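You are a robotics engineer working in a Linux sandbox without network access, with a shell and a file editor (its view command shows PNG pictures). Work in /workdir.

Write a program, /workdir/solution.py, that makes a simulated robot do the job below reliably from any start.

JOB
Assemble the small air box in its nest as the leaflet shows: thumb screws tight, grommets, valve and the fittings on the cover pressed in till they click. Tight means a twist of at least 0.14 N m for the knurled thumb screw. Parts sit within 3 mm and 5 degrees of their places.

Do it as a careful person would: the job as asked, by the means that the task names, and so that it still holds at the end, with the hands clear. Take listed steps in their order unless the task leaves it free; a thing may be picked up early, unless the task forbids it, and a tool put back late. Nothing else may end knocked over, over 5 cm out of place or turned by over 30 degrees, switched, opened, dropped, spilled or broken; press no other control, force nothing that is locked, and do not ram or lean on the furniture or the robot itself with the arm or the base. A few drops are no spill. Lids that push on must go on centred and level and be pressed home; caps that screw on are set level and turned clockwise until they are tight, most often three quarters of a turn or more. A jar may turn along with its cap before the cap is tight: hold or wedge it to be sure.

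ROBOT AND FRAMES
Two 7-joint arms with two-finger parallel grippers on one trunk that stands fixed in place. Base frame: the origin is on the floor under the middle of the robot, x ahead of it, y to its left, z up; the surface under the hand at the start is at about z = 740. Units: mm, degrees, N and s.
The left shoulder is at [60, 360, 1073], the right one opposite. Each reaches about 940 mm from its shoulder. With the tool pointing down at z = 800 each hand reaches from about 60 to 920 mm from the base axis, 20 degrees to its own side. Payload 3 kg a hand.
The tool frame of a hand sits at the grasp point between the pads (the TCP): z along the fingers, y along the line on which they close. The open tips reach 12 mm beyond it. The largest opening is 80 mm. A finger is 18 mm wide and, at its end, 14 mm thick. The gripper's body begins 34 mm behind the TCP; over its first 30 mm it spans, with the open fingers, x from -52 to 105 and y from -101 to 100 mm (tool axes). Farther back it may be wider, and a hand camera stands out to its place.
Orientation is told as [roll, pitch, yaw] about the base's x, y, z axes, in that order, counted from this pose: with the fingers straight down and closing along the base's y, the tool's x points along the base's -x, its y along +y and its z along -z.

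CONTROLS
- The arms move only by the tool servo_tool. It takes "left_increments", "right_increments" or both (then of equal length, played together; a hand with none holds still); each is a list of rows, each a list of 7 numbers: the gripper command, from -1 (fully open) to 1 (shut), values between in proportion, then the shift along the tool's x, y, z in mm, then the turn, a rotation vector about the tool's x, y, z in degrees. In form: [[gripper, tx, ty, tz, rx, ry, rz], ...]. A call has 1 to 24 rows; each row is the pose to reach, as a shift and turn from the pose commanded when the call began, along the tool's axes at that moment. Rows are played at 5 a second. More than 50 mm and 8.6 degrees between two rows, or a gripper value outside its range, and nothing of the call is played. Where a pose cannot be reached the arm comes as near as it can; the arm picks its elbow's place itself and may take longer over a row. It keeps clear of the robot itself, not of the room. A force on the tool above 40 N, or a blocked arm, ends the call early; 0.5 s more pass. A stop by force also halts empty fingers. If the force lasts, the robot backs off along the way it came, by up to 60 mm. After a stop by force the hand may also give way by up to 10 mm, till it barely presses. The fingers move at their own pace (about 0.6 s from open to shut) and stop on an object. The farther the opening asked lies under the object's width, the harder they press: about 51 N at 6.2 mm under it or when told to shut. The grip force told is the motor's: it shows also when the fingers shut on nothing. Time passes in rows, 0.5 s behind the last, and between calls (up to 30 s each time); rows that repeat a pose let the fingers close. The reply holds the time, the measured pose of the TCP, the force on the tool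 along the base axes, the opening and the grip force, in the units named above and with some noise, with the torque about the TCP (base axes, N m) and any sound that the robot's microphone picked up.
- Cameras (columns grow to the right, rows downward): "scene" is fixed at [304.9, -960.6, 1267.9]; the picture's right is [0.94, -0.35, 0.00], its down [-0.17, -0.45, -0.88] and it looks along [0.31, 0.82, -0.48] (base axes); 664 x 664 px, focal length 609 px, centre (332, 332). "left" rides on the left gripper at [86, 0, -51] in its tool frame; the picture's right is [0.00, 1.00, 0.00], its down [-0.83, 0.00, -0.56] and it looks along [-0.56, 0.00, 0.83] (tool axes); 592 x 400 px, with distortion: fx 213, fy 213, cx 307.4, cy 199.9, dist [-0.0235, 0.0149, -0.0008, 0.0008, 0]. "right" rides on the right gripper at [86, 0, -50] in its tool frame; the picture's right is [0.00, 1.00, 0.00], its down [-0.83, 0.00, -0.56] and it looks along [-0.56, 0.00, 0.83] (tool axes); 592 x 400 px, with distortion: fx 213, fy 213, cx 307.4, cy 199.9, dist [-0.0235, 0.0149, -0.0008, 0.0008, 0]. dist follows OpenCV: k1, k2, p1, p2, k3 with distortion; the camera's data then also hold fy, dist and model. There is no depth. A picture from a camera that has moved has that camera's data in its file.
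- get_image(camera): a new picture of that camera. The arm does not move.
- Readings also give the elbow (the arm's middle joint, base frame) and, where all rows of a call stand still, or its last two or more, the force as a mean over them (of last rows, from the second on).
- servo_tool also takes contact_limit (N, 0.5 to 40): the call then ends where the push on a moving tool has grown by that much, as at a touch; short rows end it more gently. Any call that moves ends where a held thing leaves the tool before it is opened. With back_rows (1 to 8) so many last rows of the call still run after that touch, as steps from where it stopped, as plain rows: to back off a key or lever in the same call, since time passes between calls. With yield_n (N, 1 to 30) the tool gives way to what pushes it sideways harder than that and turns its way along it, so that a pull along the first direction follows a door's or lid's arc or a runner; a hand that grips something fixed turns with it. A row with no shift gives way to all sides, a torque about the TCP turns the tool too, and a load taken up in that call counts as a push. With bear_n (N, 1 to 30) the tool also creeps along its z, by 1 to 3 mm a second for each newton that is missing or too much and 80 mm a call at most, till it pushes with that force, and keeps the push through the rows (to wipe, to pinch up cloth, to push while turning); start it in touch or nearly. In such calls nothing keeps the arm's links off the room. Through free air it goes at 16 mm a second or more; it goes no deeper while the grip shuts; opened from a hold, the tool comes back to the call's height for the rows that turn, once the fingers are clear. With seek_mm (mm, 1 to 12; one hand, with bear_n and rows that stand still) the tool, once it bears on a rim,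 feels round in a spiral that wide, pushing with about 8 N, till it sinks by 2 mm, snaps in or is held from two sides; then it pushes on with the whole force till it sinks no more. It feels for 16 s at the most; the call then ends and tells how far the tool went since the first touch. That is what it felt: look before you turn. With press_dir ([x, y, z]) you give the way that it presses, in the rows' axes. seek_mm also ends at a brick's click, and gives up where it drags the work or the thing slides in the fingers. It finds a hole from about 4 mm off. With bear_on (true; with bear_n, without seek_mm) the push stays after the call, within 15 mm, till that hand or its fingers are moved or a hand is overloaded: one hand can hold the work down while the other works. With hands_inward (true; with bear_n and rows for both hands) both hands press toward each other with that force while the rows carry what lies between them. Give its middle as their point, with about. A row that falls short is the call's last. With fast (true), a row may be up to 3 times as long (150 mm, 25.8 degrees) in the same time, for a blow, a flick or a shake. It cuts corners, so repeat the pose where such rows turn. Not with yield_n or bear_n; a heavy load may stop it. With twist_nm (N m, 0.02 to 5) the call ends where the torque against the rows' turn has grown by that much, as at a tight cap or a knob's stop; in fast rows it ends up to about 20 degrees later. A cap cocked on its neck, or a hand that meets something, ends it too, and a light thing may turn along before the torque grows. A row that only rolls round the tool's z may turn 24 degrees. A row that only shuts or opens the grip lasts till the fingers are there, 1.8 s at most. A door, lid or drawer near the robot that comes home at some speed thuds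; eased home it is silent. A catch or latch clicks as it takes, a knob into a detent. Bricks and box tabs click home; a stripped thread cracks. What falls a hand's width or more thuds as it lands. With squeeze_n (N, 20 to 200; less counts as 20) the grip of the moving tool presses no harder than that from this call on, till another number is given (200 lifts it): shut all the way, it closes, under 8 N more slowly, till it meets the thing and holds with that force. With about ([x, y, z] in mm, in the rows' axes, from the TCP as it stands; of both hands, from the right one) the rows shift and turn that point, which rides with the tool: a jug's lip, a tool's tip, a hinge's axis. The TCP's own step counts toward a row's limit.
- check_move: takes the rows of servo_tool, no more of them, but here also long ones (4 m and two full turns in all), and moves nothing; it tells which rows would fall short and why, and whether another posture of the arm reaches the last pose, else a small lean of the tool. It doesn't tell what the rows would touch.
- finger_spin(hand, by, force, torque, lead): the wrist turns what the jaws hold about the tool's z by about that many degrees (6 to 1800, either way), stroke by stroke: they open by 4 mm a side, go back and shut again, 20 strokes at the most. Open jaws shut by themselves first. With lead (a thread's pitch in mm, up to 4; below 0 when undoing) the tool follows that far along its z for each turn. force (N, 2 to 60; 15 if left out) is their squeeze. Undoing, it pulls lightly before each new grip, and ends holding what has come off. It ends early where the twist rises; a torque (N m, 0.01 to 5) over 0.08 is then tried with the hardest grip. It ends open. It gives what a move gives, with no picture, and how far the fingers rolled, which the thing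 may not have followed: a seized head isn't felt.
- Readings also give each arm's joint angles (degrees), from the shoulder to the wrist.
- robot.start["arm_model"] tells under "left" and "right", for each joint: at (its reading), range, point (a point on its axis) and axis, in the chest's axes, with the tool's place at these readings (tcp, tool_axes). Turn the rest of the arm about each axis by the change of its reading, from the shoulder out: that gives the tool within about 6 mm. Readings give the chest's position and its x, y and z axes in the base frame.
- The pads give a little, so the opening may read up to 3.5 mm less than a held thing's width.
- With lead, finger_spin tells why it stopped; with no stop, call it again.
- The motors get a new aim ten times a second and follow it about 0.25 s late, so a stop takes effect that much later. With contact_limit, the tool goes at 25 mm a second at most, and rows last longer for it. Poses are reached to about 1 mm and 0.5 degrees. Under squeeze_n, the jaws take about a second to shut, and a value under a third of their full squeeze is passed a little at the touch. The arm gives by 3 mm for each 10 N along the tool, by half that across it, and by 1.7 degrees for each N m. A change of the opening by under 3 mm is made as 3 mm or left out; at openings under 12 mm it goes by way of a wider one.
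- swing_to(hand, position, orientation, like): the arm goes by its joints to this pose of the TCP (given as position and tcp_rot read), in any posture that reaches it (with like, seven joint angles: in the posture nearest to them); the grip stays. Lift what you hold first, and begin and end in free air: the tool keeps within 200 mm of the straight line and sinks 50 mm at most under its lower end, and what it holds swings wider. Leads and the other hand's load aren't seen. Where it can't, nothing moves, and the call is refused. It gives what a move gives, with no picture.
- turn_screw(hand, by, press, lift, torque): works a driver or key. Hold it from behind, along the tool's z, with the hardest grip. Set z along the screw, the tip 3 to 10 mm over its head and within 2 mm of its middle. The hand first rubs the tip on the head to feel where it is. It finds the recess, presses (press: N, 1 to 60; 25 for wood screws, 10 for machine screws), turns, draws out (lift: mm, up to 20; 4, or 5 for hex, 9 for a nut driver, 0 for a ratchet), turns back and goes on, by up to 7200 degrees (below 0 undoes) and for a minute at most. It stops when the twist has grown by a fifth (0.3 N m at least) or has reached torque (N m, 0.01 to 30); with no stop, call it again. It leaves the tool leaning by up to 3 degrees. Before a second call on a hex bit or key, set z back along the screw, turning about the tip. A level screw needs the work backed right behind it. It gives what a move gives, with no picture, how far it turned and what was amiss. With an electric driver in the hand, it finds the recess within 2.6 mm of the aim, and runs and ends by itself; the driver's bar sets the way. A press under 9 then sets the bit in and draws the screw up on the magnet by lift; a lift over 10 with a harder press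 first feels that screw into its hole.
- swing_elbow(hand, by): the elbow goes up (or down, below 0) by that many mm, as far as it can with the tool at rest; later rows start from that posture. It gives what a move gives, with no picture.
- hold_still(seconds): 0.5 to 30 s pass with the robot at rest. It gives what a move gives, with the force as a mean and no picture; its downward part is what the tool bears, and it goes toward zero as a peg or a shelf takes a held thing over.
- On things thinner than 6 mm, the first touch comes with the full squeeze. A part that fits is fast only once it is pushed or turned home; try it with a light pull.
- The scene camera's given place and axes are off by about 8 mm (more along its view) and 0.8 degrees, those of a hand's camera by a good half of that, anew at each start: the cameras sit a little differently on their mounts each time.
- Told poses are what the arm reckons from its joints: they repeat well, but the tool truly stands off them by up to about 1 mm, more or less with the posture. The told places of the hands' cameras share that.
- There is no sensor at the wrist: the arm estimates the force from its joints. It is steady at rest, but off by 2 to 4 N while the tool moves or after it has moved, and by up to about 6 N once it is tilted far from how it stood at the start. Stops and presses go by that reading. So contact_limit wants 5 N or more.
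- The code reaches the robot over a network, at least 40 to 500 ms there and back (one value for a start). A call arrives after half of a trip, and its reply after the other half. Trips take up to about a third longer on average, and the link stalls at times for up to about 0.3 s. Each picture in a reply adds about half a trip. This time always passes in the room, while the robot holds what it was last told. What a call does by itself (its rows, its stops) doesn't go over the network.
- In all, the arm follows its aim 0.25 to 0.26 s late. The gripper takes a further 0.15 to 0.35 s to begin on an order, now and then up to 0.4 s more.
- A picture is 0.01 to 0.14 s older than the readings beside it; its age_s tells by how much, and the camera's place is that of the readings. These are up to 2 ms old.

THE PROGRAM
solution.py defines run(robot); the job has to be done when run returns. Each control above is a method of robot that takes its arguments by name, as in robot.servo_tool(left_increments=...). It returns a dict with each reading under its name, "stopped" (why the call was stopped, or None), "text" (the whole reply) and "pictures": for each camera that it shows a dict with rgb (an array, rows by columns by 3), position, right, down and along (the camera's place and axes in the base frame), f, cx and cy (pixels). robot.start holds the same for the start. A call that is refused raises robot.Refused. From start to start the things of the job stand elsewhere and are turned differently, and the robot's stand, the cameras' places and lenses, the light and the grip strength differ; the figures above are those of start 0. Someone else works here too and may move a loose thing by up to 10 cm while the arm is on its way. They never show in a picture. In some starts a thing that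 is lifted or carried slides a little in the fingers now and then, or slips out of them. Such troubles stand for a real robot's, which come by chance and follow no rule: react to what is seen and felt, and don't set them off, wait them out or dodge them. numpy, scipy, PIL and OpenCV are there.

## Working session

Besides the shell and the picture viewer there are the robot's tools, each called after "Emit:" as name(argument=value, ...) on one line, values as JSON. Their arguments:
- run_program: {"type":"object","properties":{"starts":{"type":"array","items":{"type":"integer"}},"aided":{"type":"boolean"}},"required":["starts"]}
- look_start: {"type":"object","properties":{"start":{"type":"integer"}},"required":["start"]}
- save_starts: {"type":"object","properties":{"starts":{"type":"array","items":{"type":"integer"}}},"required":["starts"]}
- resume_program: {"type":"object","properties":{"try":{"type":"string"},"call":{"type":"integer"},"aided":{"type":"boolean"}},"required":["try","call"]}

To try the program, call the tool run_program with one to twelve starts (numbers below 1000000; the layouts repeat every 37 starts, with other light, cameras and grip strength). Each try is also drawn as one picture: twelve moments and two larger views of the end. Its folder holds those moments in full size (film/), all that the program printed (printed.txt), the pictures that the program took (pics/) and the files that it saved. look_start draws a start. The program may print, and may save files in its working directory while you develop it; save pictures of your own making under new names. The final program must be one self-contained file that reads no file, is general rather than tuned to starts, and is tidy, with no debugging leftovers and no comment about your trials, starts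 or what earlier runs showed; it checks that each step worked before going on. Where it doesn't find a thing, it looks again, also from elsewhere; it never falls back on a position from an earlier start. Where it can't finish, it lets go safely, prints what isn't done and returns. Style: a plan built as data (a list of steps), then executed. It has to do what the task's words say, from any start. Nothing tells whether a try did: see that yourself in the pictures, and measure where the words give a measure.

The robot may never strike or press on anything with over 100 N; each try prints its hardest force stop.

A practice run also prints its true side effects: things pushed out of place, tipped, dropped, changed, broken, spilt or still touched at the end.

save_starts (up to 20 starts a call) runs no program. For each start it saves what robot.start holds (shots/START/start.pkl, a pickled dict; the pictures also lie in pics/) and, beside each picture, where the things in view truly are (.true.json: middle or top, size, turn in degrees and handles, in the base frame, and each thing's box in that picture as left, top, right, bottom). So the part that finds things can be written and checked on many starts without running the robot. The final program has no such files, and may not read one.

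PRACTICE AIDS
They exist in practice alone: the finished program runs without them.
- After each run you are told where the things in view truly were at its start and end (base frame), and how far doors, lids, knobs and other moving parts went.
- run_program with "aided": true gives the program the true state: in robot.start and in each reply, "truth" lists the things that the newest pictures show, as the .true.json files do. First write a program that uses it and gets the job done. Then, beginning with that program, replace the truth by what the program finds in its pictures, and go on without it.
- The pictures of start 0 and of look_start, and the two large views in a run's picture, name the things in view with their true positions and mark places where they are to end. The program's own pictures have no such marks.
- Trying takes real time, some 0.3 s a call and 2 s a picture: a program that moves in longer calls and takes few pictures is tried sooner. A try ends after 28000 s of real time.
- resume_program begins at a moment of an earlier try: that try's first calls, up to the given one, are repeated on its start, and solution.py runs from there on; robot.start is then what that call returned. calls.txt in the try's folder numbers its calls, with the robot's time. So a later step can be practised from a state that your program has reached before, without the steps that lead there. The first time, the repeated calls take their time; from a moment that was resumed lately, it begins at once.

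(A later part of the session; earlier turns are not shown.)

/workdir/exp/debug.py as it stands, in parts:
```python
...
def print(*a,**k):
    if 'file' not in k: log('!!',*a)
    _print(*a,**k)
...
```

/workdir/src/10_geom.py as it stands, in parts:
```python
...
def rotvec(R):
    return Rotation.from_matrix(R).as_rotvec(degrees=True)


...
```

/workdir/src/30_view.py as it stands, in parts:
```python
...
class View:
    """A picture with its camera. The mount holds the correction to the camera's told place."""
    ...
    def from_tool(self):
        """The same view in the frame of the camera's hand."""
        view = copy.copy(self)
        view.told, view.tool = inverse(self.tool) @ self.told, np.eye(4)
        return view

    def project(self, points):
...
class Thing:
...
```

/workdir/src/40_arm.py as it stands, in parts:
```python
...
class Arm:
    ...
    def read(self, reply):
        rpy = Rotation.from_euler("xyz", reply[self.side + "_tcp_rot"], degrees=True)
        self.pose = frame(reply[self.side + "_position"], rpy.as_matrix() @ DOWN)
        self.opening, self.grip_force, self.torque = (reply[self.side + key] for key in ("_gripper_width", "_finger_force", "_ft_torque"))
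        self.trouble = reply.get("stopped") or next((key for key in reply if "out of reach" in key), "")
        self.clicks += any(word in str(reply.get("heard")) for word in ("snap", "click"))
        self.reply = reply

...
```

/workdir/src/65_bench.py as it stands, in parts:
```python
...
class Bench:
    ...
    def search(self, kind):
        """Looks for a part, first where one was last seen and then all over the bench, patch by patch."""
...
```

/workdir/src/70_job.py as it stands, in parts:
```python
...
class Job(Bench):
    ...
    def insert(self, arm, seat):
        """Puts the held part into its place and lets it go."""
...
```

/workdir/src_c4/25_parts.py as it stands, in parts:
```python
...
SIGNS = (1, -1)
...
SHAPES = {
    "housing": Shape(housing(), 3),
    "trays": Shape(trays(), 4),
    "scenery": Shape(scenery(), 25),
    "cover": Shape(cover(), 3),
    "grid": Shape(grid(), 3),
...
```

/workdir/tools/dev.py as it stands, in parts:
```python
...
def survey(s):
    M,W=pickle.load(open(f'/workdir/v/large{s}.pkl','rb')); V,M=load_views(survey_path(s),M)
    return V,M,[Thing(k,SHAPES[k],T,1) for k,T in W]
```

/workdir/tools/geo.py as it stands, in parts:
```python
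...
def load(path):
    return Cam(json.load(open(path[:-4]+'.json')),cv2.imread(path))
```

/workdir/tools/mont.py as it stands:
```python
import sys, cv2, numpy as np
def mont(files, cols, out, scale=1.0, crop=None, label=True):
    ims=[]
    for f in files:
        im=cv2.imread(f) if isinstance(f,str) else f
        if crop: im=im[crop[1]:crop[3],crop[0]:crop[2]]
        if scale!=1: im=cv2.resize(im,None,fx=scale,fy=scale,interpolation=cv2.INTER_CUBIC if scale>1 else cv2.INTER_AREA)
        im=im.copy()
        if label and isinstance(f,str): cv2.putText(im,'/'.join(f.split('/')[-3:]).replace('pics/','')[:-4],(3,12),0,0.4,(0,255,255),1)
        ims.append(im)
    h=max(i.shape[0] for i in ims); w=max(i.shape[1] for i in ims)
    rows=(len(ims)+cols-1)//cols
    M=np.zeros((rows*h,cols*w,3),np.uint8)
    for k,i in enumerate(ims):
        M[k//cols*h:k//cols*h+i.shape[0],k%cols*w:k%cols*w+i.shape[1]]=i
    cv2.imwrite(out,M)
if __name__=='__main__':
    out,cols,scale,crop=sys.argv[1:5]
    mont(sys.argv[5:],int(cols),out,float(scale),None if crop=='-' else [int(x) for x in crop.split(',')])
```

Emit:
run_program(starts=[1,2])

```text
start 1: the program ran to its end; ended at 661 s after 400 calls; force stops 0; side effects: none; picture: runs/024_start1/film.png
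truly, at the start (base frame, mm): water baffle middle [697.0, -282.0, 753.0], turned 0.0 degrees; support grid middle [642.0, 303.0, 744.0], turned -72.0 degrees; small filter element middle [447.0, 255.0, 758.0], turned 63.0 degrees; small air box cover middle [424.0, -340.0, 769.0], turned 167.0 degrees; brass bush middle [755.0, 110.0, 752.0], turned -52.0 degrees; brass bush middle [436.0, 110.0, 752.0], turned -117.0 degrees; brass bush middle [777.0, -339.0, 752.0], turned 170.0 degrees; flow straightener middle [803.0, -460.0, 753.0], turned 122.0 degrees; mounting grommet middle [612.0, 115.0, 749.0], turned 20.0 degrees; mounting grommet middle [691.0, 140.0, 749.0], turned 156.0 degrees; mounting grommet middle [702.0, -26.0, 760.0], turned -90.0 degrees; knurled thumb screw middle [748.0, 22.0, 765.0], turned -90.0 degrees; knurled thumb screw middle [773.0, 216.0, 748.0], turned -115.0 degrees; knurled thumb screw middle [673.0, -72.0, 765.0], turned -109.0 degrees; knurled thumb screw middle [888.0, -347.0, 748.0], turned -46.0 degrees; drain valve middle [669.0, 201.0, 748.0], turned 11.0 degrees
truly, at the end (base frame, mm): water baffle middle [561.0, -32.0, 762.0], turned -90.0 degrees; support grid middle [642.0, 303.0, 744.0], turned -72.0 degrees; small filter element middle [447.0, 255.0, 758.0], turned 63.0 degrees; small air box cover middle [424.0, -340.0, 769.0], turned 167.0 degrees; brass bush middle [595.0, -168.0, 771.0], turned 159.0 degrees; brass bush middle [526.0, 68.0, 771.0], turned -115.0 degrees; brass bush middle [526.0, -168.0, 771.0], turned -154.0 degrees; flow straightener middle [803.0, -460.0, 753.0], turned 122.0 degrees; mounting grommet middle [526.0, 68.0, 766.0], turned 10.0 degrees; mounting grommet middle [526.0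, -168.0, 766.0], turned -70.0 degrees; mounting grommet middle [594.0, -168.0, 766.0], turned -1.0 degrees; knurled thumb screw middle [748.0, 22.0, 765.0], turned -90.0 degrees; knurled thumb screw middle [773.0, 216.0, 748.0], turned -115.0 degrees; knurled thumb screw middle [673.0, -72.0, 765.0], turned -109.0 degrees; knurled thumb screw middle [888.0, -347.0, 748.0], turned -46.0 degrees; drain valve middle [538.0, 6.0, 761.0], turned 174.0 degrees
DONE t=548 cpu=42 mem=526

start 2: the program ran to its end; ended at 736 s after 406 calls; force stops 2, the hardest at 40 N; side effects: none; picture: runs/024_start2/film.png
truly, at the start (base frame, mm): water baffle middle [904.0, -227.0, 751.0], turned -67.0 degrees; support grid middle [755.0, 460.0, 744.0], turned -179.0 degrees; small filter element middle [505.0, 440.0, 758.0], turned 113.0 degrees; small air box cover middle [452.0, -289.0, 769.0], turned -87.0 degrees; brass bush middle [656.0, 244.0, 752.0], turned 56.0 degrees; brass bush middle [416.0, -101.0, 752.0], turned 78.0 degrees; brass bush middle [736.0, 240.0, 752.0], turned 9.0 degrees; flow straightener middle [743.0, -250.0, 766.0], turned -13.0 degrees; mounting grommet middle [810.0, 313.0, 749.0], turned -109.0 degrees; mounting grommet middle [519.0, -144.0, 749.0], turned -82.0 degrees; mounting grommet middle [724.0, -187.0, 762.0], turned -119.0 degrees; knurled thumb screw middle [748.0, 122.0, 765.0], turned -90.0 degrees; knurled thumb screw middle [612.0, -164.0, 748.0], turned 72.0 degrees; knurled thumb screw middle [700.0, 26.0, 765.0], turned -5.0 degrees; knurled thumb screw middle [892.0, -301.0, 748.0], turned 63.0 degrees; drain valve middle [702.0, 278.0, 749.0], turned 155.0 degrees
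truly, at the end (base frame, mm): water baffle middle [904.0, -227.0, 751.0], turned -67.0 degrees; support grid middle [755.0, 460.0, 744.0], turned -179.0 degrees; small filter element middle [505.0, 440.0, 758.0], turned 113.0 degrees; small air box cover middle [452.0, -289.0, 769.0], turned -87.0 degrees; brass bush middle [637.0, -141.0, 746.0], turned 25.0 degrees; brass bush middle [526.0, -68.0, 771.0], turned -151.0 degrees; flow straightener middle [743.0, -250.0, 766.0], turned -13.0 degrees; mounting grommet middle [594.0, -68.0, 766.0], turned 9.0 degrees; mounting grommet middle [526.0, -68.0, 766.0], turned -60.0 degrees; knurled thumb screw middle [748.0, 122.0, 765.0], turned -90.0 degrees; knurled thumb screw middle [612.0, -164.0, 748.0], turned 72.0 degrees; knurled thumb screw middle [700.0, 26.0, 765.0], turned -5.0 degrees; knurled thumb screw middle [892.0, -301.0, 748.0], turned 63.0 degrees; drain valve middle [702.0, 278.0, 749.0], turned 155.0 degrees; blanking bung middle [774.0, -392.0, 750.0], turned 0.0 degrees; air temperature sensor middle [617.0, -304.0, 749.0], turned 147.0 degrees
fit_part: the jaws did not close on the grommet as planned
fit_part: the bush does not sit as deep as it should
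fit_part: the bush is not where it was thought to be
fit_part: there is no way to grip the bush
fit_part: there is no way to grip the bush
fit_part: there is no way to grip the bush
fit_part: there is no way to grip the bush
fit_part: there is no way to grip the bush
fit_part: there is no way to grip the bush
FAILED at 5 t=736 cpu=70 mem=859
```

```bash
cd /workdir; cut -c1-230 runs/024_start1/log.txt
```

```text
[90 111s]   stock(44 views): cover[ 424.9 -340.1  768.8] t0 s0.68 grid[643.4 302.3 744.5] t0 s0.53 filter[447.9 254.3 758. ] t0 s0.70 cap[ 709.9 -382.3  765.4] t0 s0.71 valve[669.9 200.5 747.7] t90 s0.63 bung[666.1  71.7 750.4] t3
[90 111s] mounts (array([ 1.4, -3.1, -0.4]), array([ 0.1,  0. , -0.1])) (array([  4.1,   1.5, -10.1]), array([-0.3, -0.2, -0.1]))
[91 131s] STEP 0 fit_part grommet cpu 23
[98 144s]     refit housing [ 0.4 -0.6  0. ] 0.1 s0.49 n3
[98 144s]   measured grommet[613.3 113.6 749. ] t0 s0.58 local [-164.5   52.5    9. ] moved 0.7 0 (was s0.76)
[98 144s]   way L w22/36 d0y-75-u0y-90 t0 (0.1)
[105 156s]     feel 0.7 z760.3 xy[ 0.7 -0.2] 
[108 159s]     load [-0.1 -0.1  0.1] [ 0.7  0.8 -0. ] s0.30 w18.8 gf3.6
[108 159s]   insert
[111 163s]     load [-0.2  1.1  0.3] [ 0.5 -1.6  0. ] s0.48 w20.2 gf10.5
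[111 163s]     refit housing [-0.4  0.7 -0. ] -0.1 s0.41 n1
[113 164s]     load [-0.2  0.7  0.2] [-0.3 -0.1 -0. ] s0.47 w21.1 gf18.1
[113 164s]     refit housing [ 0.5 -0.2 -0. ] -0.0 s0.39 n1
[114 167s]     feel 0.4 z779.5 xy[ 0.4 -0.4] 
[116 169s]   released at [-117.5  -33.6   18.9] tilt 0.2
[116 169s]   press, top at 787.0
[119 174s]     feel 5.6 z788.6 xy[ 0.2 -0. ] touch
[120 174s]      heard snap
[120 177s]     bear(30, 8) d[ 0.3 -0.3 -1.3] z787.3 F[-5.9  8.4 29.8]
[122 179s] STEP 1 fit_part grommet cpu 25
[131 196s]   measured grommet[692.  139.4 749. ] t0 s0.52 local [-189.7  130.9    9. ] moved 0.5 0 (was s0.73)
[131 196s]   way L w22/36 u0y150-u0y-90 t0 (0.1)
[139 213s]     feel -0.2 z759.4 xy[-0.2 -1. ] 
[142 216s]     load [-0.1  0.4  0.6] [-0.3  2.9  0. ] s0.32 w18.8 gf3.4
[142 216s]   insert
[145 222s]     load [-0.1  0.4 -0.9] [ 0.1 -2.3 -0. ] s0.35 w20.4 gf12.2
[145 222s]     refit housing [-0.2 -0.4  0. ] -0.3 s0.50 n1
[149 225s]     load [ 0.   0.2 -0.4] [ 0.7 -1.5  0. ] s0.33 w21.3 gf18.8
[149 225s]     refit housing [-0.1 -0.2  0. ] -0.1 s0.50 n1
[153 231s]     feel 0.5 z778.1 xy[0.1 0.5] 
[155 233s]   released at [117.6 -34.   19. ] tilt 0.3
[155 233s]   press, top at 787.0
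[158 238s]     feel 5.6 z788.6 xy[ 0.4 -0.1] touch
[159 238s]      heard snap
[159 240s]     bear(30, 8) d[ 0.4 -0.5 -1.4] z787.2 F[-5.8  9.8 30.8]
[161 242s] STEP 2 fit_part grommet cpu 27
[169 257s]     refit housing [-0.3 -0.2  0. ] 0.4 s0.53 n3
[169 257s]   measured grommet[702.9 -27.  759. ] t0 s0.71 local [-24.  142.2  19. ] moved 0.5 0 (was s0.73)
[169 257s]   way L w22/36 u0y180-u0y-90 t0 (0.3)
[175 267s]     feel 0.3 z773.9 xy[-0.5 -0.6] 
[178 270s]     load [-0.2 -0.4  0.1] [ 0.6  2.5 -0. ] s0.38 w17.7 gf5.5
[178 270s]   insert
[181 276s]     load [-0.   1.3 -0.6] [ 0.  -0.3 -0. ] s0.39 w21.1 gf19.0
[181 276s]     refit housing [0.3 0.  0. ] -0.0 s0.47 n1
[185 282s]     feel 0.1 z782.3 xy[0.  0.5] 
[187 284s]   released at [117.5  34.1  18.6] tilt 0.1
[187 284s]   press, top at 787.0
[190 289s]     feel 5.5 z788.5 xy[ 0.  -0.5] touch
[191 289s]      heard snap
[191 291s]     bear(30, 8) d[ 0.3  0.  -1.3] z787.2 F[-10.3  10.4  29.4]
[193 293s] STEP 3 fit_part bush cpu 28
[202 314s]     refit housing [0.3 0.1 0. ] -0.1 s0.54 n3
[202 314s]   measured bush[436.4 109.4 752.5] t0 s0.72 local [-160.7 -124.8   12.5] moved 0.3 0 (was s0.76)
[202 314s]   way R w13/27 u0y150-d0y90 t0 (0.1)
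[208 326s]     feel -1.3 z765.3 xy[-0.  -0.2] 
[211 329s]     load [-0.1 -0.1  0.3] [-0.1 -1.4 -0.1] s0.61 w12.8 gf27.8
[211 329s]   insert
[214 334s]     load [-0.2 -0.1 -0.3] [-0.2 -2.3 -0. ] s0.62 w12.8 gf27.4
[214 334s]     refit housing [-0.7  0.5 -0. ] -0.1 s0.64 n1
[218 337s]     load [-0.1 -0.5  0. ] [ 0.  -0.3 -0. ] s0.60 w12.8 gf28.2
[218 337s]     refit housing [ 0.2 -0.  -0. ] 0.0 s0.64 n1
[219 340s]     feel 0.5 z790.0 xy[0.3 0.4] 
[221 342s]   released at [-118.6  -33.7   24.5] tilt 0.3
[221 342s]   press, top at 795.5
[224 348s]     feel 3.8 z795.3 xy[-0.4  0.2] touch
[225 350s]     bear(12, 8) d[ 0.3  0.7 -0.2] z795.1 F[-1.1 -0.2 11.6]
[227 352s] STEP 4 fit_part bush cpu 30
[237 373s]   measured bush[ 777.5 -339.5  752.5] t0 s0.53 local [288.6 216.9  12.5] moved 0.2 0 (was s0.48)
[237 373s]   way R w13/27 d0y60-d0y90 t0 (0.1)
[244 386s]     feel 0.5 z767.1 xy[-0.1 -0.5] 
[247 389s]     load [-0.1 -0.2 -0.3] [-0.3 -2.9  0. ] s0.63 w12.8 gf28.2
[247 389s]   insert
[250 393s]     load [ 0.1 -0.2  0.4] [-0.2  1.5 -0. ] s0.51 w12.8 gf28.0
[250 393s]     refit housing [ 0.2 -0.6  0. ] 0.0 s0.56 n1
[254 396s]     load [-0.   0.   0.4] [-0.2  0.2 -0.1] s0.49 w12.8 gf28.1
[254 396s]     refit housing [ 0.2  0.2 -0. ] -0.1 s0.56 n1
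[258 403s]     feel -0.8 z790.7 xy[0.5 0.5] 
[260 405s]   released at [117.6 -33.5  23.2] tilt 0.1
[260 405s]   press, top at 795.5
[263 411s]     feel 3.9 z795.4 xy[0.3 0.8] touch
[264 413s]     bear(12, 8) d[ 0.1 -0.1 -0.3] z795.1 F[-2.3 -2.7 10.5]
[266 415s] STEP 5 fit_part bush cpu 32
[274 432s]   measured bush[755.9 108.9 752.5] t0 s0.54 local [-160.5  194.4   12.5] moved 0.1 0 (was s0.65)
[274 432s]   way L w13/27 d0y30-u0y-90 t0 (1.3)
[280 441s]     feel 0.2 z772.8 xy[-0.1 -0.5] 
[283 444s]     load [-0.  -0.6  0.4] [-1.  -0.8  0. ] s0.55 w12.4 gf25.7
[283 444s]   insert
[286 450s]     load [-0.1  2.2  0.1] [-0.2 -1.9 -0.1] s0.63 w12.4 gf26.3
[286 450s]     refit housing [ 0.4  0.1 -0. ] 0.1 s0.61 n1
[290 453s]     load [-0.1  0.2 -0.1] [ 0.7 -0.5  0. ] s0.65 w12.4 gf25.5
[290 453s]     refit housing [ 0.1 -0.2  0. ] 0.0 s0.64 n1
[294 459s]     feel -0.1 z796.4 xy[-0.4  0. ] 
[296 462s]   released at [118.2  33.5  23.9] tilt 0.4
[296 462s]   press, top at 795.5
[299 467s]     feel 3.6 z795.1 xy[ 0.2 -0.4] touch
[300 470s]     bear(12, 8) d[ 0.8 -0.9 -0.2] z794.9 F[-3.   2.3 12.8]
[302 472s] STEP 6 fit_part baffle cpu 34
[310 486s]   measured baffle[ 697.5 -282.6  752.7] t0 s0.74 local [231.4 135.7  12.7] moved 0.1 0 (was s0.73)
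[310 486s]   way R w12/26 d0y-90-d0y0 t0 (0.2)
[317 502s]     feel 0.1 z767.1 xy[0.1 0.1] 
[320 505s]     load [ 0.1  0.6 -0.9] [ 0.9 -0.6  0.2] s0.71 w11.2 gf27.0
[320 505s]   insert
[324 515s]     load [ 0.3 -0.6  0.4] [0.3 1.2 0. ] s0.66 w11.2 gf28.0
[324 515s]     refit housing [-0.7  0.7  0. ] -0.1 s0.52 n1
[328 521s]     feel 22.9 z798.5 xy[-0.1 -0.7] touch
[329 521s]      stopped: stopped in row 3 (right hand): it sank and bears again, or is held from two sides; the commanded pose is now the measured one
[329 525s]     bear(10, 3){'seek_mm': 3} d[  0.2   1.1 -23. ] z775.5 F[-0.9 -0.4 -0.5]
[331 527s]   released at [-18.4   0.3  10.4] tilt 0.4
[338 539s]     refit housing [-0.2 -0.2 -0. ] 0.3 s0.64 n3
[338 539s]   seat ok [-0.1  0.7 -0.2] tilt 0.3 yaw -180.0
[339 540s] STEP 7 fit_part valve cpu 36
[349 563s]   measured valve[670.  200.5 747.6] t90 s0.52 local [-250.8  110.1    7.6] moved 0.3 0 (was s0.63)
[349 563s]   way L w16/30 u53y-81-d29y180 t0 (3.1) > L w16/30 d8y165-d8y135 t0 (1.9)
[354 577s]     feel 0.2 z758.8 xy[ 0.1 -0.2] 
[357 580s]     load [0.  1.4 0.7] [-0.  -1.9  0.1] s0.50 w14.2 gf14.1
[357 580s]   set_down
[361 591s]     feel 2.6 z760.6 xy[ 0.2 -1.1] touch
[363 594s]   released at [  30.3 -239.9    0.6] tilt 0.1
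[370 603s]   measured valve[323.7 -82.2 749. ] t0 s0.59 local [  30.8 -237.1    9. ] moved 2.9 0 (was s0.50)
[370 603s]   way L w16/30 d7y165-d8y135 t0 (1.9)
[376 615s]     feel 0.7 z762.5 xy[-0.   0.4] 
[379 618s]     load [-0.3  0.5 -0.3] [-0.2  1.4  0. ] s0.52 w14.5 gf17.7
[379 618s]   insert
[382 622s]     load [-0.2 -0.4 -0. ] [ 0.3 -0.3 -0.1] s0.53 w14.8 gf19.3
[382 622s]     refit housing [-0.3 -0.5  0. ] 0.2 s0.40 n1
[386 626s]     load [-0.2  0.1  0. ] [-0.1 -0.3  0. ] s0.50 w15.0 gf20.6
[386 626s]     refit housing [0.  0.1 0. ] 0.1 s0.42 n1
[390 632s]     feel 5.7 z779.1 xy[0.6 0.7] touch
[391 632s]      heard snap
[391 632s]      stopped: stopped in row 3 (left hand): it sank and bears again, or is held from two sides; the commanded pose is now the measured one
[391 642s]     bear(20, 3){'seek_mm': 3} d[-0.3 -0.1 -7. ] z772.1 F[0.6 1.4 1.7]
[393 645s]   released at [-56.4 -21.8  10.2] tilt 0.2
[393 645s]   press, top at 782.0
[396 652s]     feel 4.3 z782.3 xy[ 0.2 -0.2] touch
[397 654s]     bear(30, 8) d[ 0.  -0.2 -0.4] z781.9 F[-10.    7.7  29.7]
[400 661s] !! DONE t=548 cpu=42 mem=526
```

```bash
cd /workdir && cut -c1-200 runs/024_start2/log.txt | sed -n '1,400p' | awk '/STEP 2/,0' | head -120
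```

```text
[165 280s] STEP 2 fit_part grommet cpu 34
[176 306s]   measured grommet[811.4 312.4 747.4] t3 s0.51 local [-264.2  249.5    7.4] moved 1.9 3 (was s0.58)
[176 306s]   way L w22/36 d8y-30-d7y-90 t0 (0.2)
[183 321s]     feel -0.4 z757.5 xy[ 0.7 -0.1] 
[185 324s] !! fit_part: the jaws did not close on the grommet as planned
[196 347s]   measured grommet[811.5 314.1 747. ] t4 s0.51 local [-265.9  249.6    7. ] moved 1.7 2 (was s0.51)
[196 347s]   way L w22/36 u11y165-u8y-90 t0 (0.2)
[204 367s]     feel -0.2 z757.2 xy[-0.  -0.7] 
[207 370s]     load [-0.1 -0.2 -0.4] [ 0.5 -1.6  0.1] s0.25 w17.3 gf6.4
[207 370s]   insert
[210 378s]     load [-0.2  1.2 -1. ] [-0.1 -0.9 -0. ] s0.35 w21.1 gf20.6
[210 378s]     refit housing [ 1.1  0.6 -0. ] -0.1 s0.48 n1
[214 381s]     load [-0.   0.6  0. ] [-0.7 -0.3 -0.1] s0.35 w21.1 gf25.8
[214 381s]     refit housing [ 0.1  0.  -0. ] 0.0 s0.49 n1
[217 387s]     feel 1.6 z778.5 xy[-0.7  0.1] touch
[219 389s]   released at [117.9  33.3  20.1] tilt 0.1
[219 389s]   press, top at 787.0
[222 395s]     feel 4.2 z787.2 xy[0.2 0. ] touch
[223 395s]      heard snap
[223 395s]      stopped: stopped in row 3 (left hand): the force on the tool passed its limit at 40 N (the readings are from after the stop); the commanded pose is now the measured one
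[223 396s]     bear(30, 8) d[ 0.2 -0.1 -1.1] z786.1 F[-0.9  0.1  2.4]
[225 398s] STEP 3 fit_part bush cpu 37
[234 416s]     refit housing [-0.4 -1.5  0. ] 0.0 s0.49 n3
[234 416s]   measured bush[ 418.3 -100.7  752.5] t0 s0.43 local [ 150.3 -142.1   12.5] moved 1.3 0 (was s0.62)
[234 416s]   way L w13/27 u0y-105-u0y-90 t0 (0.1)
[241 430s]     feel -0.5 z766.1 xy[-0.2  0.1] 
[244 433s]     load [-0.2  1.4  0.3] [ 0.5 -2.5  0. ] s0.56 w13.0 gf29.2
[244 433s]   insert
[247 438s]     load [-0.2  0.3  0.2] [1.1 0.7 0. ] s0.47 w13.0 gf28.6
[247 438s]     refit housing [ 0.3  1.2 -0. ] 0.3 s0.43 n1
[251 441s]     load [-0.2 -0.2  0.3] [0.5 0.2 0. ] s0.52 w13.0 gf29.4
[251 441s]     refit housing [-0.3  0.  -0. ] 0.1 s0.45 n1
[255 448s]     feel -0.4 z790.6 xy[-0.3  0.5] 
[257 451s]   released at [-118.4  -34.5   23.6] tilt 0.4
[257 451s]   press, top at 795.5
[260 457s]     feel 3.0 z794.5 xy[ 0.4 -0.2] touch
[261 459s]     bear(12, 8) d[ 0.1  0.  -0.1] z794.4 F[-1.6  1.1 10.5]
[263 461s] STEP 4 fit_part bush cpu 39
[272 479s]   measured bush[737.2 239.6 752.5] t0 s0.46 local [-189.3  176.2   12.5] moved 3.2 1 (was s0.61)
[272 479s]   way L w13/27 d0y30-u0y-90 t0 (0.1)
[278 494s]     feel 0.1 z766.7 xy[-0.1  0. ] 
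[281 498s]     load [-0.2 -0.2  0.6] [-0.6 -0.8 -0. ] s0.50 w12.6 gf25.3
[281 498s]   insert
[284 504s]     load [-0.2  2.1 -0.1] [ 0.  -1.5 -0.1] s0.58 w12.6 gf25.8
[284 504s]     refit housing [ 0.3  0.4 -0. ] 0.4 s0.40 n1
[287 509s]     feel 7.8 z799.0 xy[-0.  -0.8] touch
[289 511s]   released at [118.8 -34.1  31.8] tilt 0.3
[289 511s]   press, top at 795.5
[292 517s]     feel 2.5 z794.0 xy[ 0.  -0.2] touch
[293 519s]     bear(12, 8) d[-0.1 -0.3  0. ] z794.0 F[-0.8 -1.4  9.6]
[295 522s] STEP 5 fit_part bush cpu 41
[304 540s]     refit housing [-0.6 -0.2 -0. ] -0.4 s0.45 n3
[304 540s]   measured bush[657.9 243.6 752.5] t0 s0.41 local [-193.3   97.2   12.5] moved 2.1 0 (was s0.52)
[304 540s]   way L w13/27 d0y-60-u0y-90 t0 (0.1)
[311 554s]     feel 0.7 z767.3 xy[-0.1 -0.6] 
[314 557s]     load [0.  1.3 0.7] [ 0.6 -1.6  0. ] s0.54 w13.0 gf26.0
[314 557s]   insert
[317 562s]     load [-0.2  0.6  0.8] [ 0.7 -0.3  0. ] s0.60 w13.0 gf25.8
[317 562s]     refit housing [ 0.1  0.5 -0. ] -0.4 s0.45 n1
[321 566s]     load [-0.3 -0.4  0.2] [ 0.9 -0.9  0. ] s0.64 w13.0 gf25.4
[321 566s]     refit housing [-0.1  0.1 -0. ] -0.1 s0.45 n1
[325 572s]     feel 8.8 z801.8 xy[-0.5 -0.6] touch
[327 574s]   released at [118.5  33.4  32.8] tilt 0.3
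[327 574s]   press, top at 795.5
[330 581s]     feel 0.4 z791.9 xy[0.2 0.3] 
[331 582s] !! fit_part: the bush does not sit as deep as it should
[339 598s]     refit housing [-0.2 -1.4 -0. ] 0.4 s0.41 n3
[339 598s]   measured bush[594.7 -69.1 785.5] t4 s0.00 local [118.5  33.6  45.5] moved 1.4 4 (was s0.64)
[339 598s] !! fit_part: the bush is not where it was thought to be
[340 600s]   search bush [593.8 -68.  785.3]
[357 629s]   measured screw[700.7  26.5 764.9] t0 s0.74 local [ 23.2 139.8  24.9] moved 0.3 0 (was s0.69)
[357 629s]   measured screw[ 612.6 -163.7  746.9] t74 s0.55 local [213.2  51.3   6.9] moved 1.0 1 (was s0.54)
[357 629s]   stock(8 views): bush[ 637.9 -141.2  745.8] t80 s0.62 | missing []
[363 640s]     refit housing [-0.4  0.7 -0. ] -0.3 s0.56 n3
[363 640s]   measured bush[ 637.9 -141.2  745.8] t80 s0.64 local [191.   77.9   5.8] moved 0.1 1 (was s0.62)
[363 640s]   way None
[363 640s] !! fit_part: there is no way to grip the bush
[372 658s]     refit housing [-0.5  0.  -0. ] 0.2 s0.52 n3
[372 658s]   measured bush[ 637.9 -141.4  745.7] t80 s0.67 local [191.5  77.8   5.7] moved 0.2 1 (was s0.64)
[372 658s]   way None
[372 658s] !! fit_part: there is no way to grip the bush
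[380 676s]     refit housing [ 0.6 -0.2 -0. ] -0.1 s0.54 n3
[380 676s]   measured bush[ 637.9 -141.2  745.8] t80 s0.64 local [191.1  77.3   5.8] moved 0.2 0 (was s0.67)
[380 676s]   way None
[380 676s] !! fit_part: there is no way to grip the bush
[388 693s]     refit housing [ 0.  -0.5 -0. ] -0.1 s0.54 n3
[388 693s]   measured bush[ 637.8 -141.3  745.7] t80 s0.68 local [190.5  77.5   5.7] moved 0.1 0 (was s0.64)
[388 693s]   way None
[388 693s] !! fit_part: there is no way to grip the bush
[396 710s]     refit housing [-0.3 -0.  -0. ] 0.0 s0.54 n3
[396 710s]   measured bush[ 637.8 -141.2  745.7] t80 s0.66 local [190.5  77.7   5.7] moved 0.0 0 (was s0.68)
[396 710s]   way None
[396 710s] !! fit_part: there is no way to grip the bush
[404 728s]     refit housing [0.4 0.1 0. ] 0.0 s0.55 n3
[404 728s]   measured bush[ 637.8 -141.2  745.7] t80 s0.66 local [190.7  77.2   5.7] moved 0.1 0 (was s0.66)
[404 728s]   way None
[404 728s] !! fit_part: there is no way to grip the bush
[406 736s] !! FAILED at 5 t=736 cpu=70 mem=859
```

```bash
cd /workdir && cat > tools/looks.py <<'E'
from dev import *
import json
def looks(run):
    d=glob.glob(f'/workdir/runs/{run}*')[0]; out=[]
    with open(d+'/looks.pkl','rb') as f:
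        while True:
            try: x=pickle.load(f)
            except EOFError: break
            x['dir']=d; out.append(x)
    return out
def view_of(x,mount=None):
    p=glob.glob(f"{x['dir']}/pics/*{x['call']:03d}_{x['side']}.png")[0]; j=json.load(open(p[:-4]+'.json')); j['rgb']=cv2.imread(p)[...,::-1].copy()
    v=View(j,x['mount'] if mount is None else mount,x['tool'],x['opening']); v.call=x['call']; v.who=x['who']; v.side=x['side']
    if 'told' in x: v.told=x['told']
    return v
def things_of(x): return [Thing(k,SHAPES[k],T.astype(float),1) for k,T in x['things']]
def held_of(x): return x['held'] and Thing(x['held'][0],SHAPES[x['held'][0]],x['tool']@x['held'][1])
E
cat > /tmp/t.py <<'E'
import sys; sys.path.insert(0,'/workdir/tools')
from looks import *
L=looks('024_start2'); print([(x['call'],x['who'][:4],x['side'][0],round(x['opening'])) for x in L if x['call']>300 and x['call']<335])
ims=[]
for c in (300,309,317,325):
    x=min(L,key=lambda x:abs(x['call']-c)); v=view_of(x); im=cv2.resize((255*(v.rgb[200:400,157:457,::-1]/255.)**0.7).astype('u1'),None,fx=2.6,fy=2.6,interpolation=cv2.INTER_CUBIC); ims.append(im)
mont(ims,2,'v/b.png',1)
E
python3 /tmp/t.py
```

```text
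[(304, 'look', 'l', 80), (307, 'take', 'l', 27), (314, 'take', 'l', 13), (317, 'inse', 'l', 13), (321, 'inse', 'l', 13), (334, 'look', 'l', 80)]Traceback (most recent call last):
  File "/tmp/t.py", line 6, in <module>
    x=min(L,key=lambda x:abs(x['call']-c)); v=view_of(x); im=cv2.resize((255*(v.rgb[200:400,157:457,::-1]/255.)**0.7).astype('u1'),None,fx=2.6,fy=2.6,interpolation=cv2.INTER_CUBIC); ims.append(im)
                                              ~~~~~~~^^^
  File "/workdir/tools/looks.py", line 12, in view_of
    p=glob.glob(f"{x['dir']}/pics/*{x['call']:03d}_{x['side']}.png")[0]; j=json.load(open(p[:-4]+'.json')); j['rgb']=cv2.imread(p)[...,::-1].copy()
      ~~~~~~~~~~~~~~~~~~~~~~~~~~~~~~~~~~~~~~~~~~~~~~~~~~~~~~~~~~~~~~^^^
IndexError: list index out of range
```

View /workdir/v/b.png

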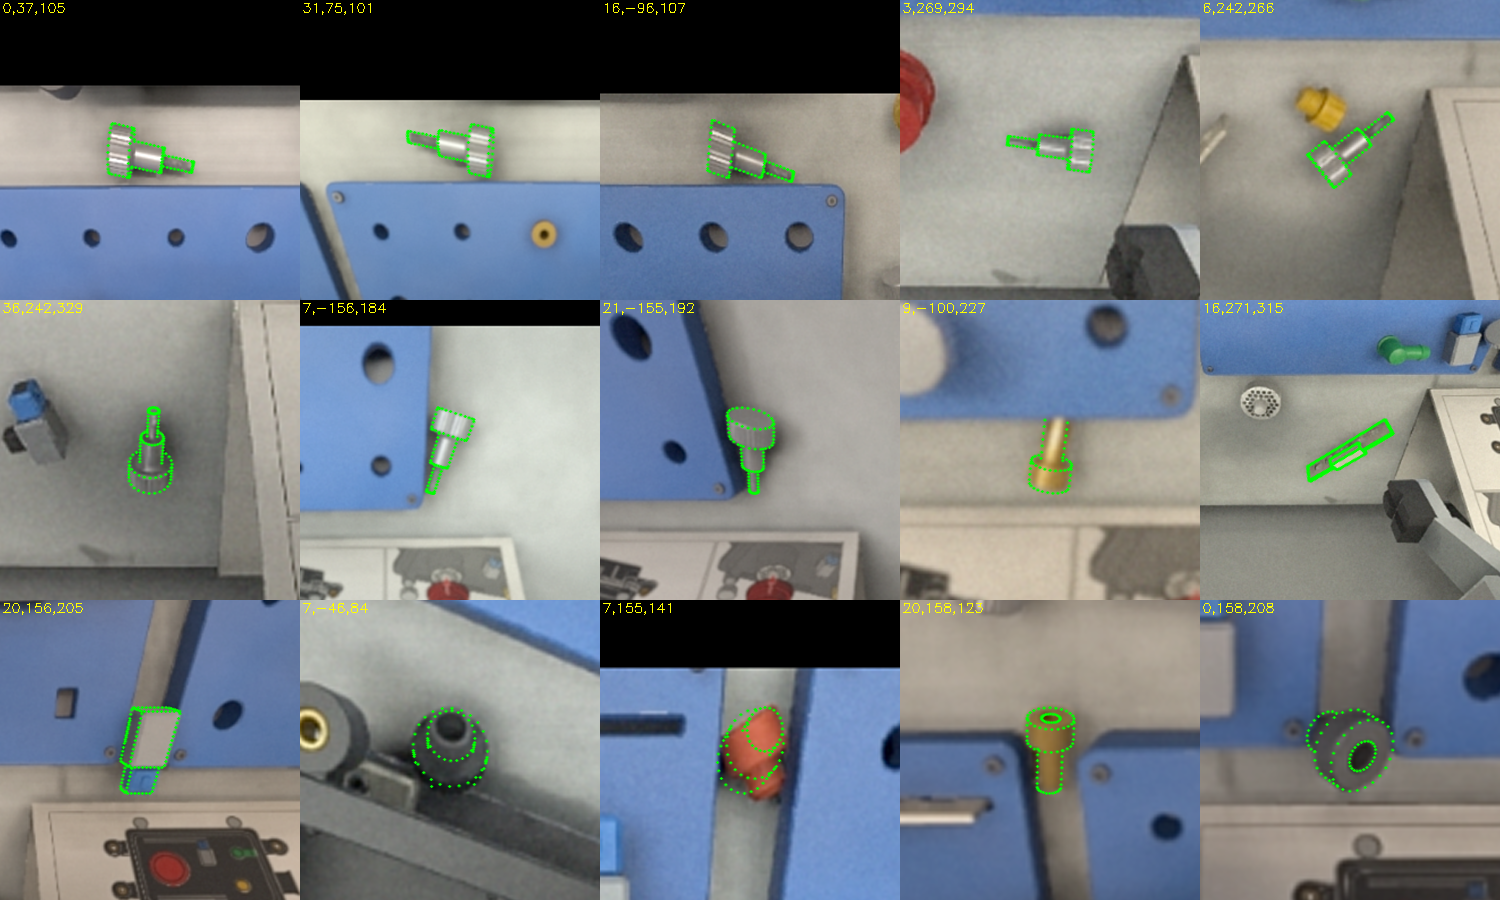

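```bash
cd /workdir && ls runs/024_start2/pics | grep png | tr '\n' ' '; ls runs/024_start2; grep -c get_image runs/024_start2/calls.txt; cat runs/024_start2/pics/$(ls runs/024_start2/pics | grep json | tail -1)
```

```text
000_left.png 000_right.png 000_scene.png 003_right.png 006_right.png 008_right.png 010_right.png 013_right.png 015_right.png 018_right.png 020_right.png 022_right.png 025_right.png 027_right.png 030_right.png 033_right.png 035_right.png 038_right.png 040_right.png 042_right.png 045_right.png 047_right.png 050_right.png 052_right.png 055_right.png 057_right.png 059_right.png 062_right.png 067_left.png 070_left.png 072_left.png 075_left.png 077_left.png 080_left.png 082_left.png 084_left.png 087_left.png 089_left.png 092_left.png 094_left.png 096_left.png 099_left.png 101_left.png 103_left.png 106_left.png 108_left.png 112_left.png 117_left.png 120_left.png 122_left.png 126_right.png 134_right.png 137_right.png 142_right.png 158_right.png 161_right.png 165_right.png 167_right.png 175_right.png 178_right.png 182_right.png 200_left.png 204_left.png 208_left.png 212_left.png 222_left.png 226_left.png 230_left.png 235_left.png 243_left.png 246_left.png 250_left.png 265_left.png 267_left.png 272_left.png 275_left.png 282_left.png 286_left.png 290_left.png 306_left.png 308_left.png 312_left.png 316_left.png 322_left.png 325_left.png 340_left.png 342_left.png 346_left.png 350_left.png 357_left.png 360_left.png 364_left.png 378_left.png 380_left.png 383_left.png 388_right.png 390_right.png 392_right.png 394_right.png 396_right.png 398_right.png 400_right.png 402_right.png 404_right.png 406_right.png 409_right.png 412_right.png 414_right.png 418_right.png 421_right.png 424_right.png 427_right.png 430_right.png 432_right.png 435_right.png 438_right.png 441_right.png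 443_right.png 447_right.png 449_right.png 452_right.png calls.txt
film
film.png
log.txt
looks.pkl
pics
printed.txt
solution.py
state0.pkl
state1.pkl
state2.pkl
state3.pkl
state4.pkl
state5.pkl
118
{"position": [562.6, -98.6, 833.0], "right": [0.4954, 0.8686, 0.0017], "down": [0.442, -0.2538, 0.8603], "along": [0.7478, -0.4255, -0.5098], "f": 213.0, "cx": 307.4, "cy": 199.9, "fy": 213.0, "dist": [-0.0235, 0.0149, -0.0008, 0.0008, 0], "model": "radial", "age_s": 0.052}
```

```bash
cd /workdir && wc -l runs/024_start2/calls.txt; sed -n '1,12p;60,70p' runs/024_start2/calls.txt; tail -3 runs/024_start2/calls.txt; python3 - <<'E'
import sys; sys.path.insert(0,'/workdir/tools')
from looks import *
L=looks('024_start2'); print(len(L),[(x['call'],x['side'][0]) for x in L][:50])
E
```

```text
406 runs/024_start2/calls.txt
1 2.4 s servo_tool
2 4.5 s servo_tool
3 4.7 s get_image
4 6.3 s servo_tool
5 6.5 s get_image
6 8.5 s servo_tool
7 8.7 s get_image
8 10.4 s servo_tool
9 10.6 s get_image
10 14.2 s servo_tool
11 14.3 s get_image
12 16.4 s servo_tool
60 91.1 s servo_tool
61 91.3 s get_image
62 93.7 s servo_tool
63 93.8 s get_image
64 97.2 s servo_tool
65 97.4 s get_image
66 100.1 s servo_tool
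67 100.2 s get_image
68 102.2 s servo_tool
69 102.4 s get_image
70 104.2 s servo_tool
404 727.6 s get_image
405 732.6 s servo_tool
406 735.9 s servo_tool
118 [(3, 'r'), (5, 'r'), (7, 'r'), (9, 'r'), (11, 'r'), (13, 'r'), (15, 'r'), (17, 'r'), (19, 'r'), (21, 'r'), (23, 'r'), (25, 'r'), (27, 'r'), (29, 'r'), (31, 'r'), (33, 'r'), (35, 'r'), (37, 'r'), (39, 'r'), (41, 'r'), (43, 'r'), (45, 'r'), (47, 'r'), (49, 'r'), (51, 'r'), (55, 'l'), (57, 'l'), (59, 'l'), (61, 'l'), (63, 'l'), (65, 'l'), (67, 'l'), (69, 'l'), (71, 'l'), (73, 'l'), (75, 'l'), (77, 'l'), (79, 'l'), (81, 'l'), (83, 'l'), (85, 'l'), (87, 'l'), (89, 'l'), (92, 'l'), (96, 'l'), (98, 'l'), (100, 'l'), (103, 'r'), (110, 'r'), (113, 'r')]
```

```bash
cd /workdir && python3 - <<'E'
f='tools/looks.py'; s=open(f).read()
s=s.replace("    return out\ndef view_of","    P=sorted((p for p in glob.glob(d+'/pics/*.png') if re.search(r'/\\d+_(left|right).png',p) and '/000_' not in p),key=lambda p:int(p.split('/')[-1].split('_')[0]))\n    for x,p in zip(out,P[max(len(P)-len(out),0):] if len(P)>len(out)+1 else P): x['png']=p\n    return out\ndef view_of")
s=s.replace("""p=glob.glob(f"{x['dir']}/pics/*{x['call']:03d}_{x['side']}.png")[0];""","p=x['png'];")
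open(f,'w').write(s)
E
python3 /tmp/t.py
```

```text
[(304, 'look', 'l', 80), (307, 'take', 'l', 27), (314, 'take', 'l', 13), (317, 'inse', 'l', 13), (321, 'inse', 'l', 13), (334, 'look', 'l', 80)]
```

View /workdir/v/b.png

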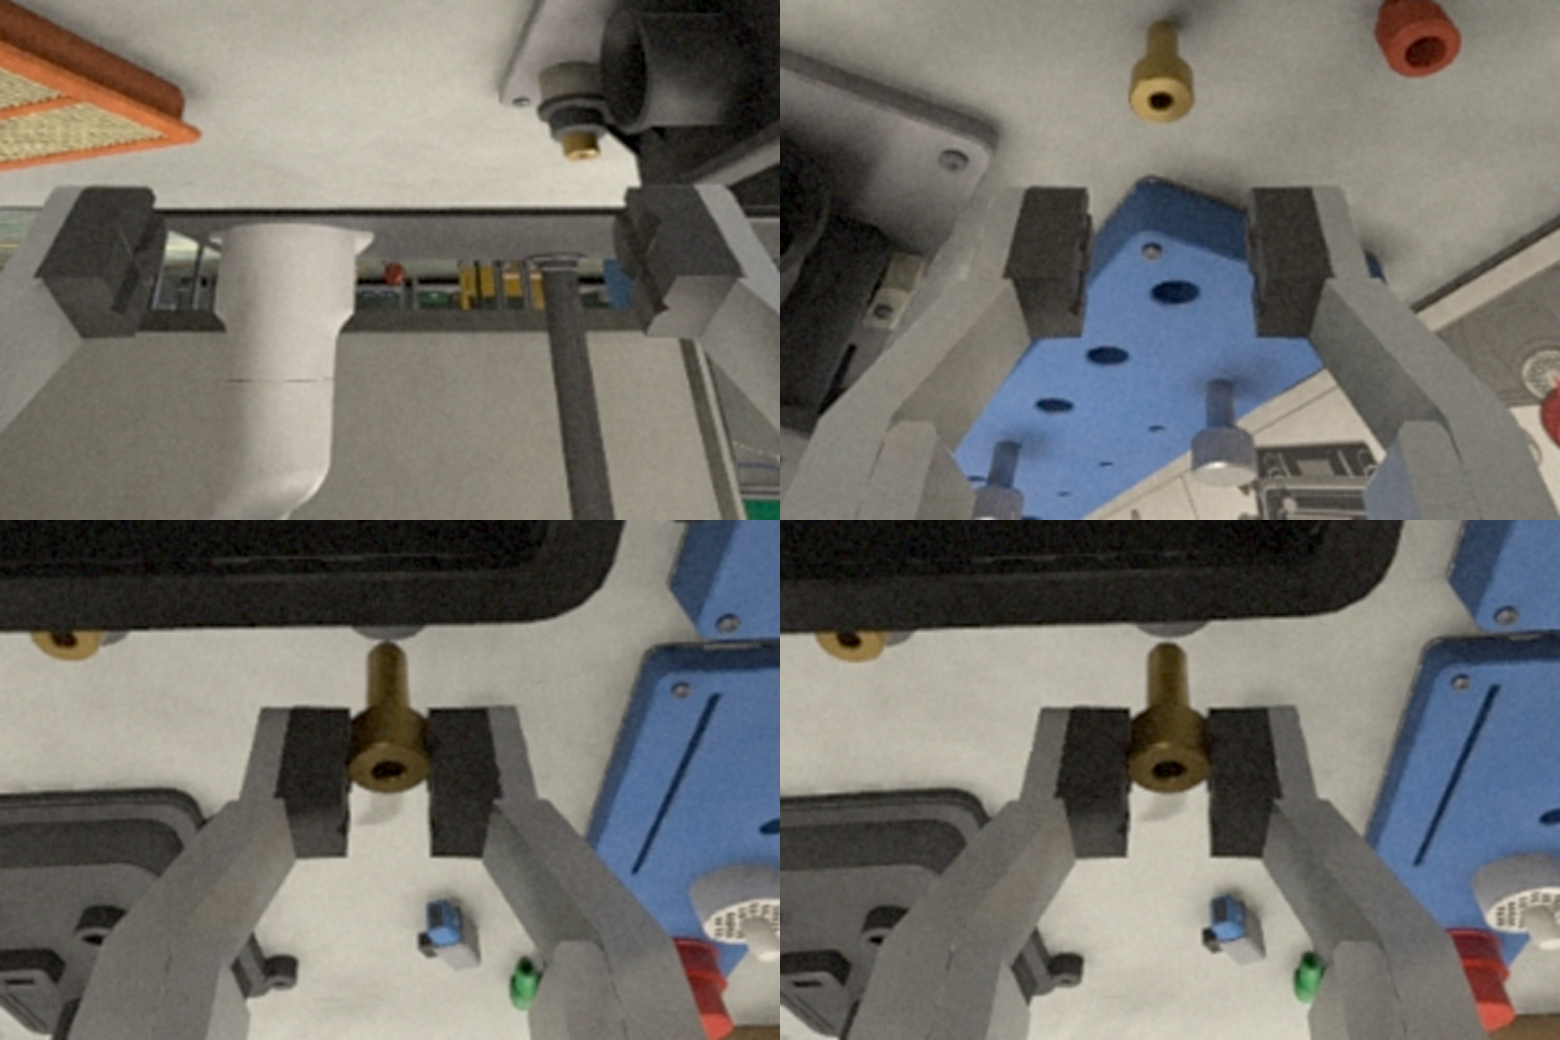

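```bash
cd /workdir && export OMP_NUM_THREADS=1 OPENBLAS_NUM_THREADS=1; cat > /tmp/t.py <<'E'
import sys; sys.path.insert(0,'/workdir/tools')
from dev import *
ims=[]
for s,side in((1,'left'),(5,'right'),(9,'left')):
    V,M,W=survey(s); V=[v for v in V if v.side==side]; im=np.mean([v.rgb for v in V],0); v=V[3].from_tool(); print(v.opening,v.told[:3,3],M[side][:3,3],rotvec(M[side][:3,:3]))
    k=6; o=np.array([150,255]); im=cv2.resize((255*(im[255:350,150:465,::-1]/255.)**0.7).astype('u1'),None,fx=k,fy=k,interpolation=cv2.INTER_CUBIC)
    for sg in SIGNS:
        for p in itertools.product((-9,9),(sg*40,sg*51),(-6,12)): cv2.circle(im,tuple(((v.project(np.array(p,float))-o+0.5)*k).astype(int)),3,(0,255,0),-1)
    ims.append(np.hstack([im[:,:560],im[:,-560:]]))
mont(ims,1,'v/b.png',1)
E
python3 /tmp/t.py
```

```text
80.0 [ 84.99  -0.3  -50.45] [ 1.08 -3.12 -0.5 ] [ 0.12  0.08 -0.03]
80.1 [ 86.21  -0.91 -50.05] [ 2.92 -2.39  4.09] [-0.61 -0.92 -0.68]
79.9 [ 87.13  -0.46 -50.11] [-0.58 -4.65  3.54] [-0.49  0.21 -0.09]
```

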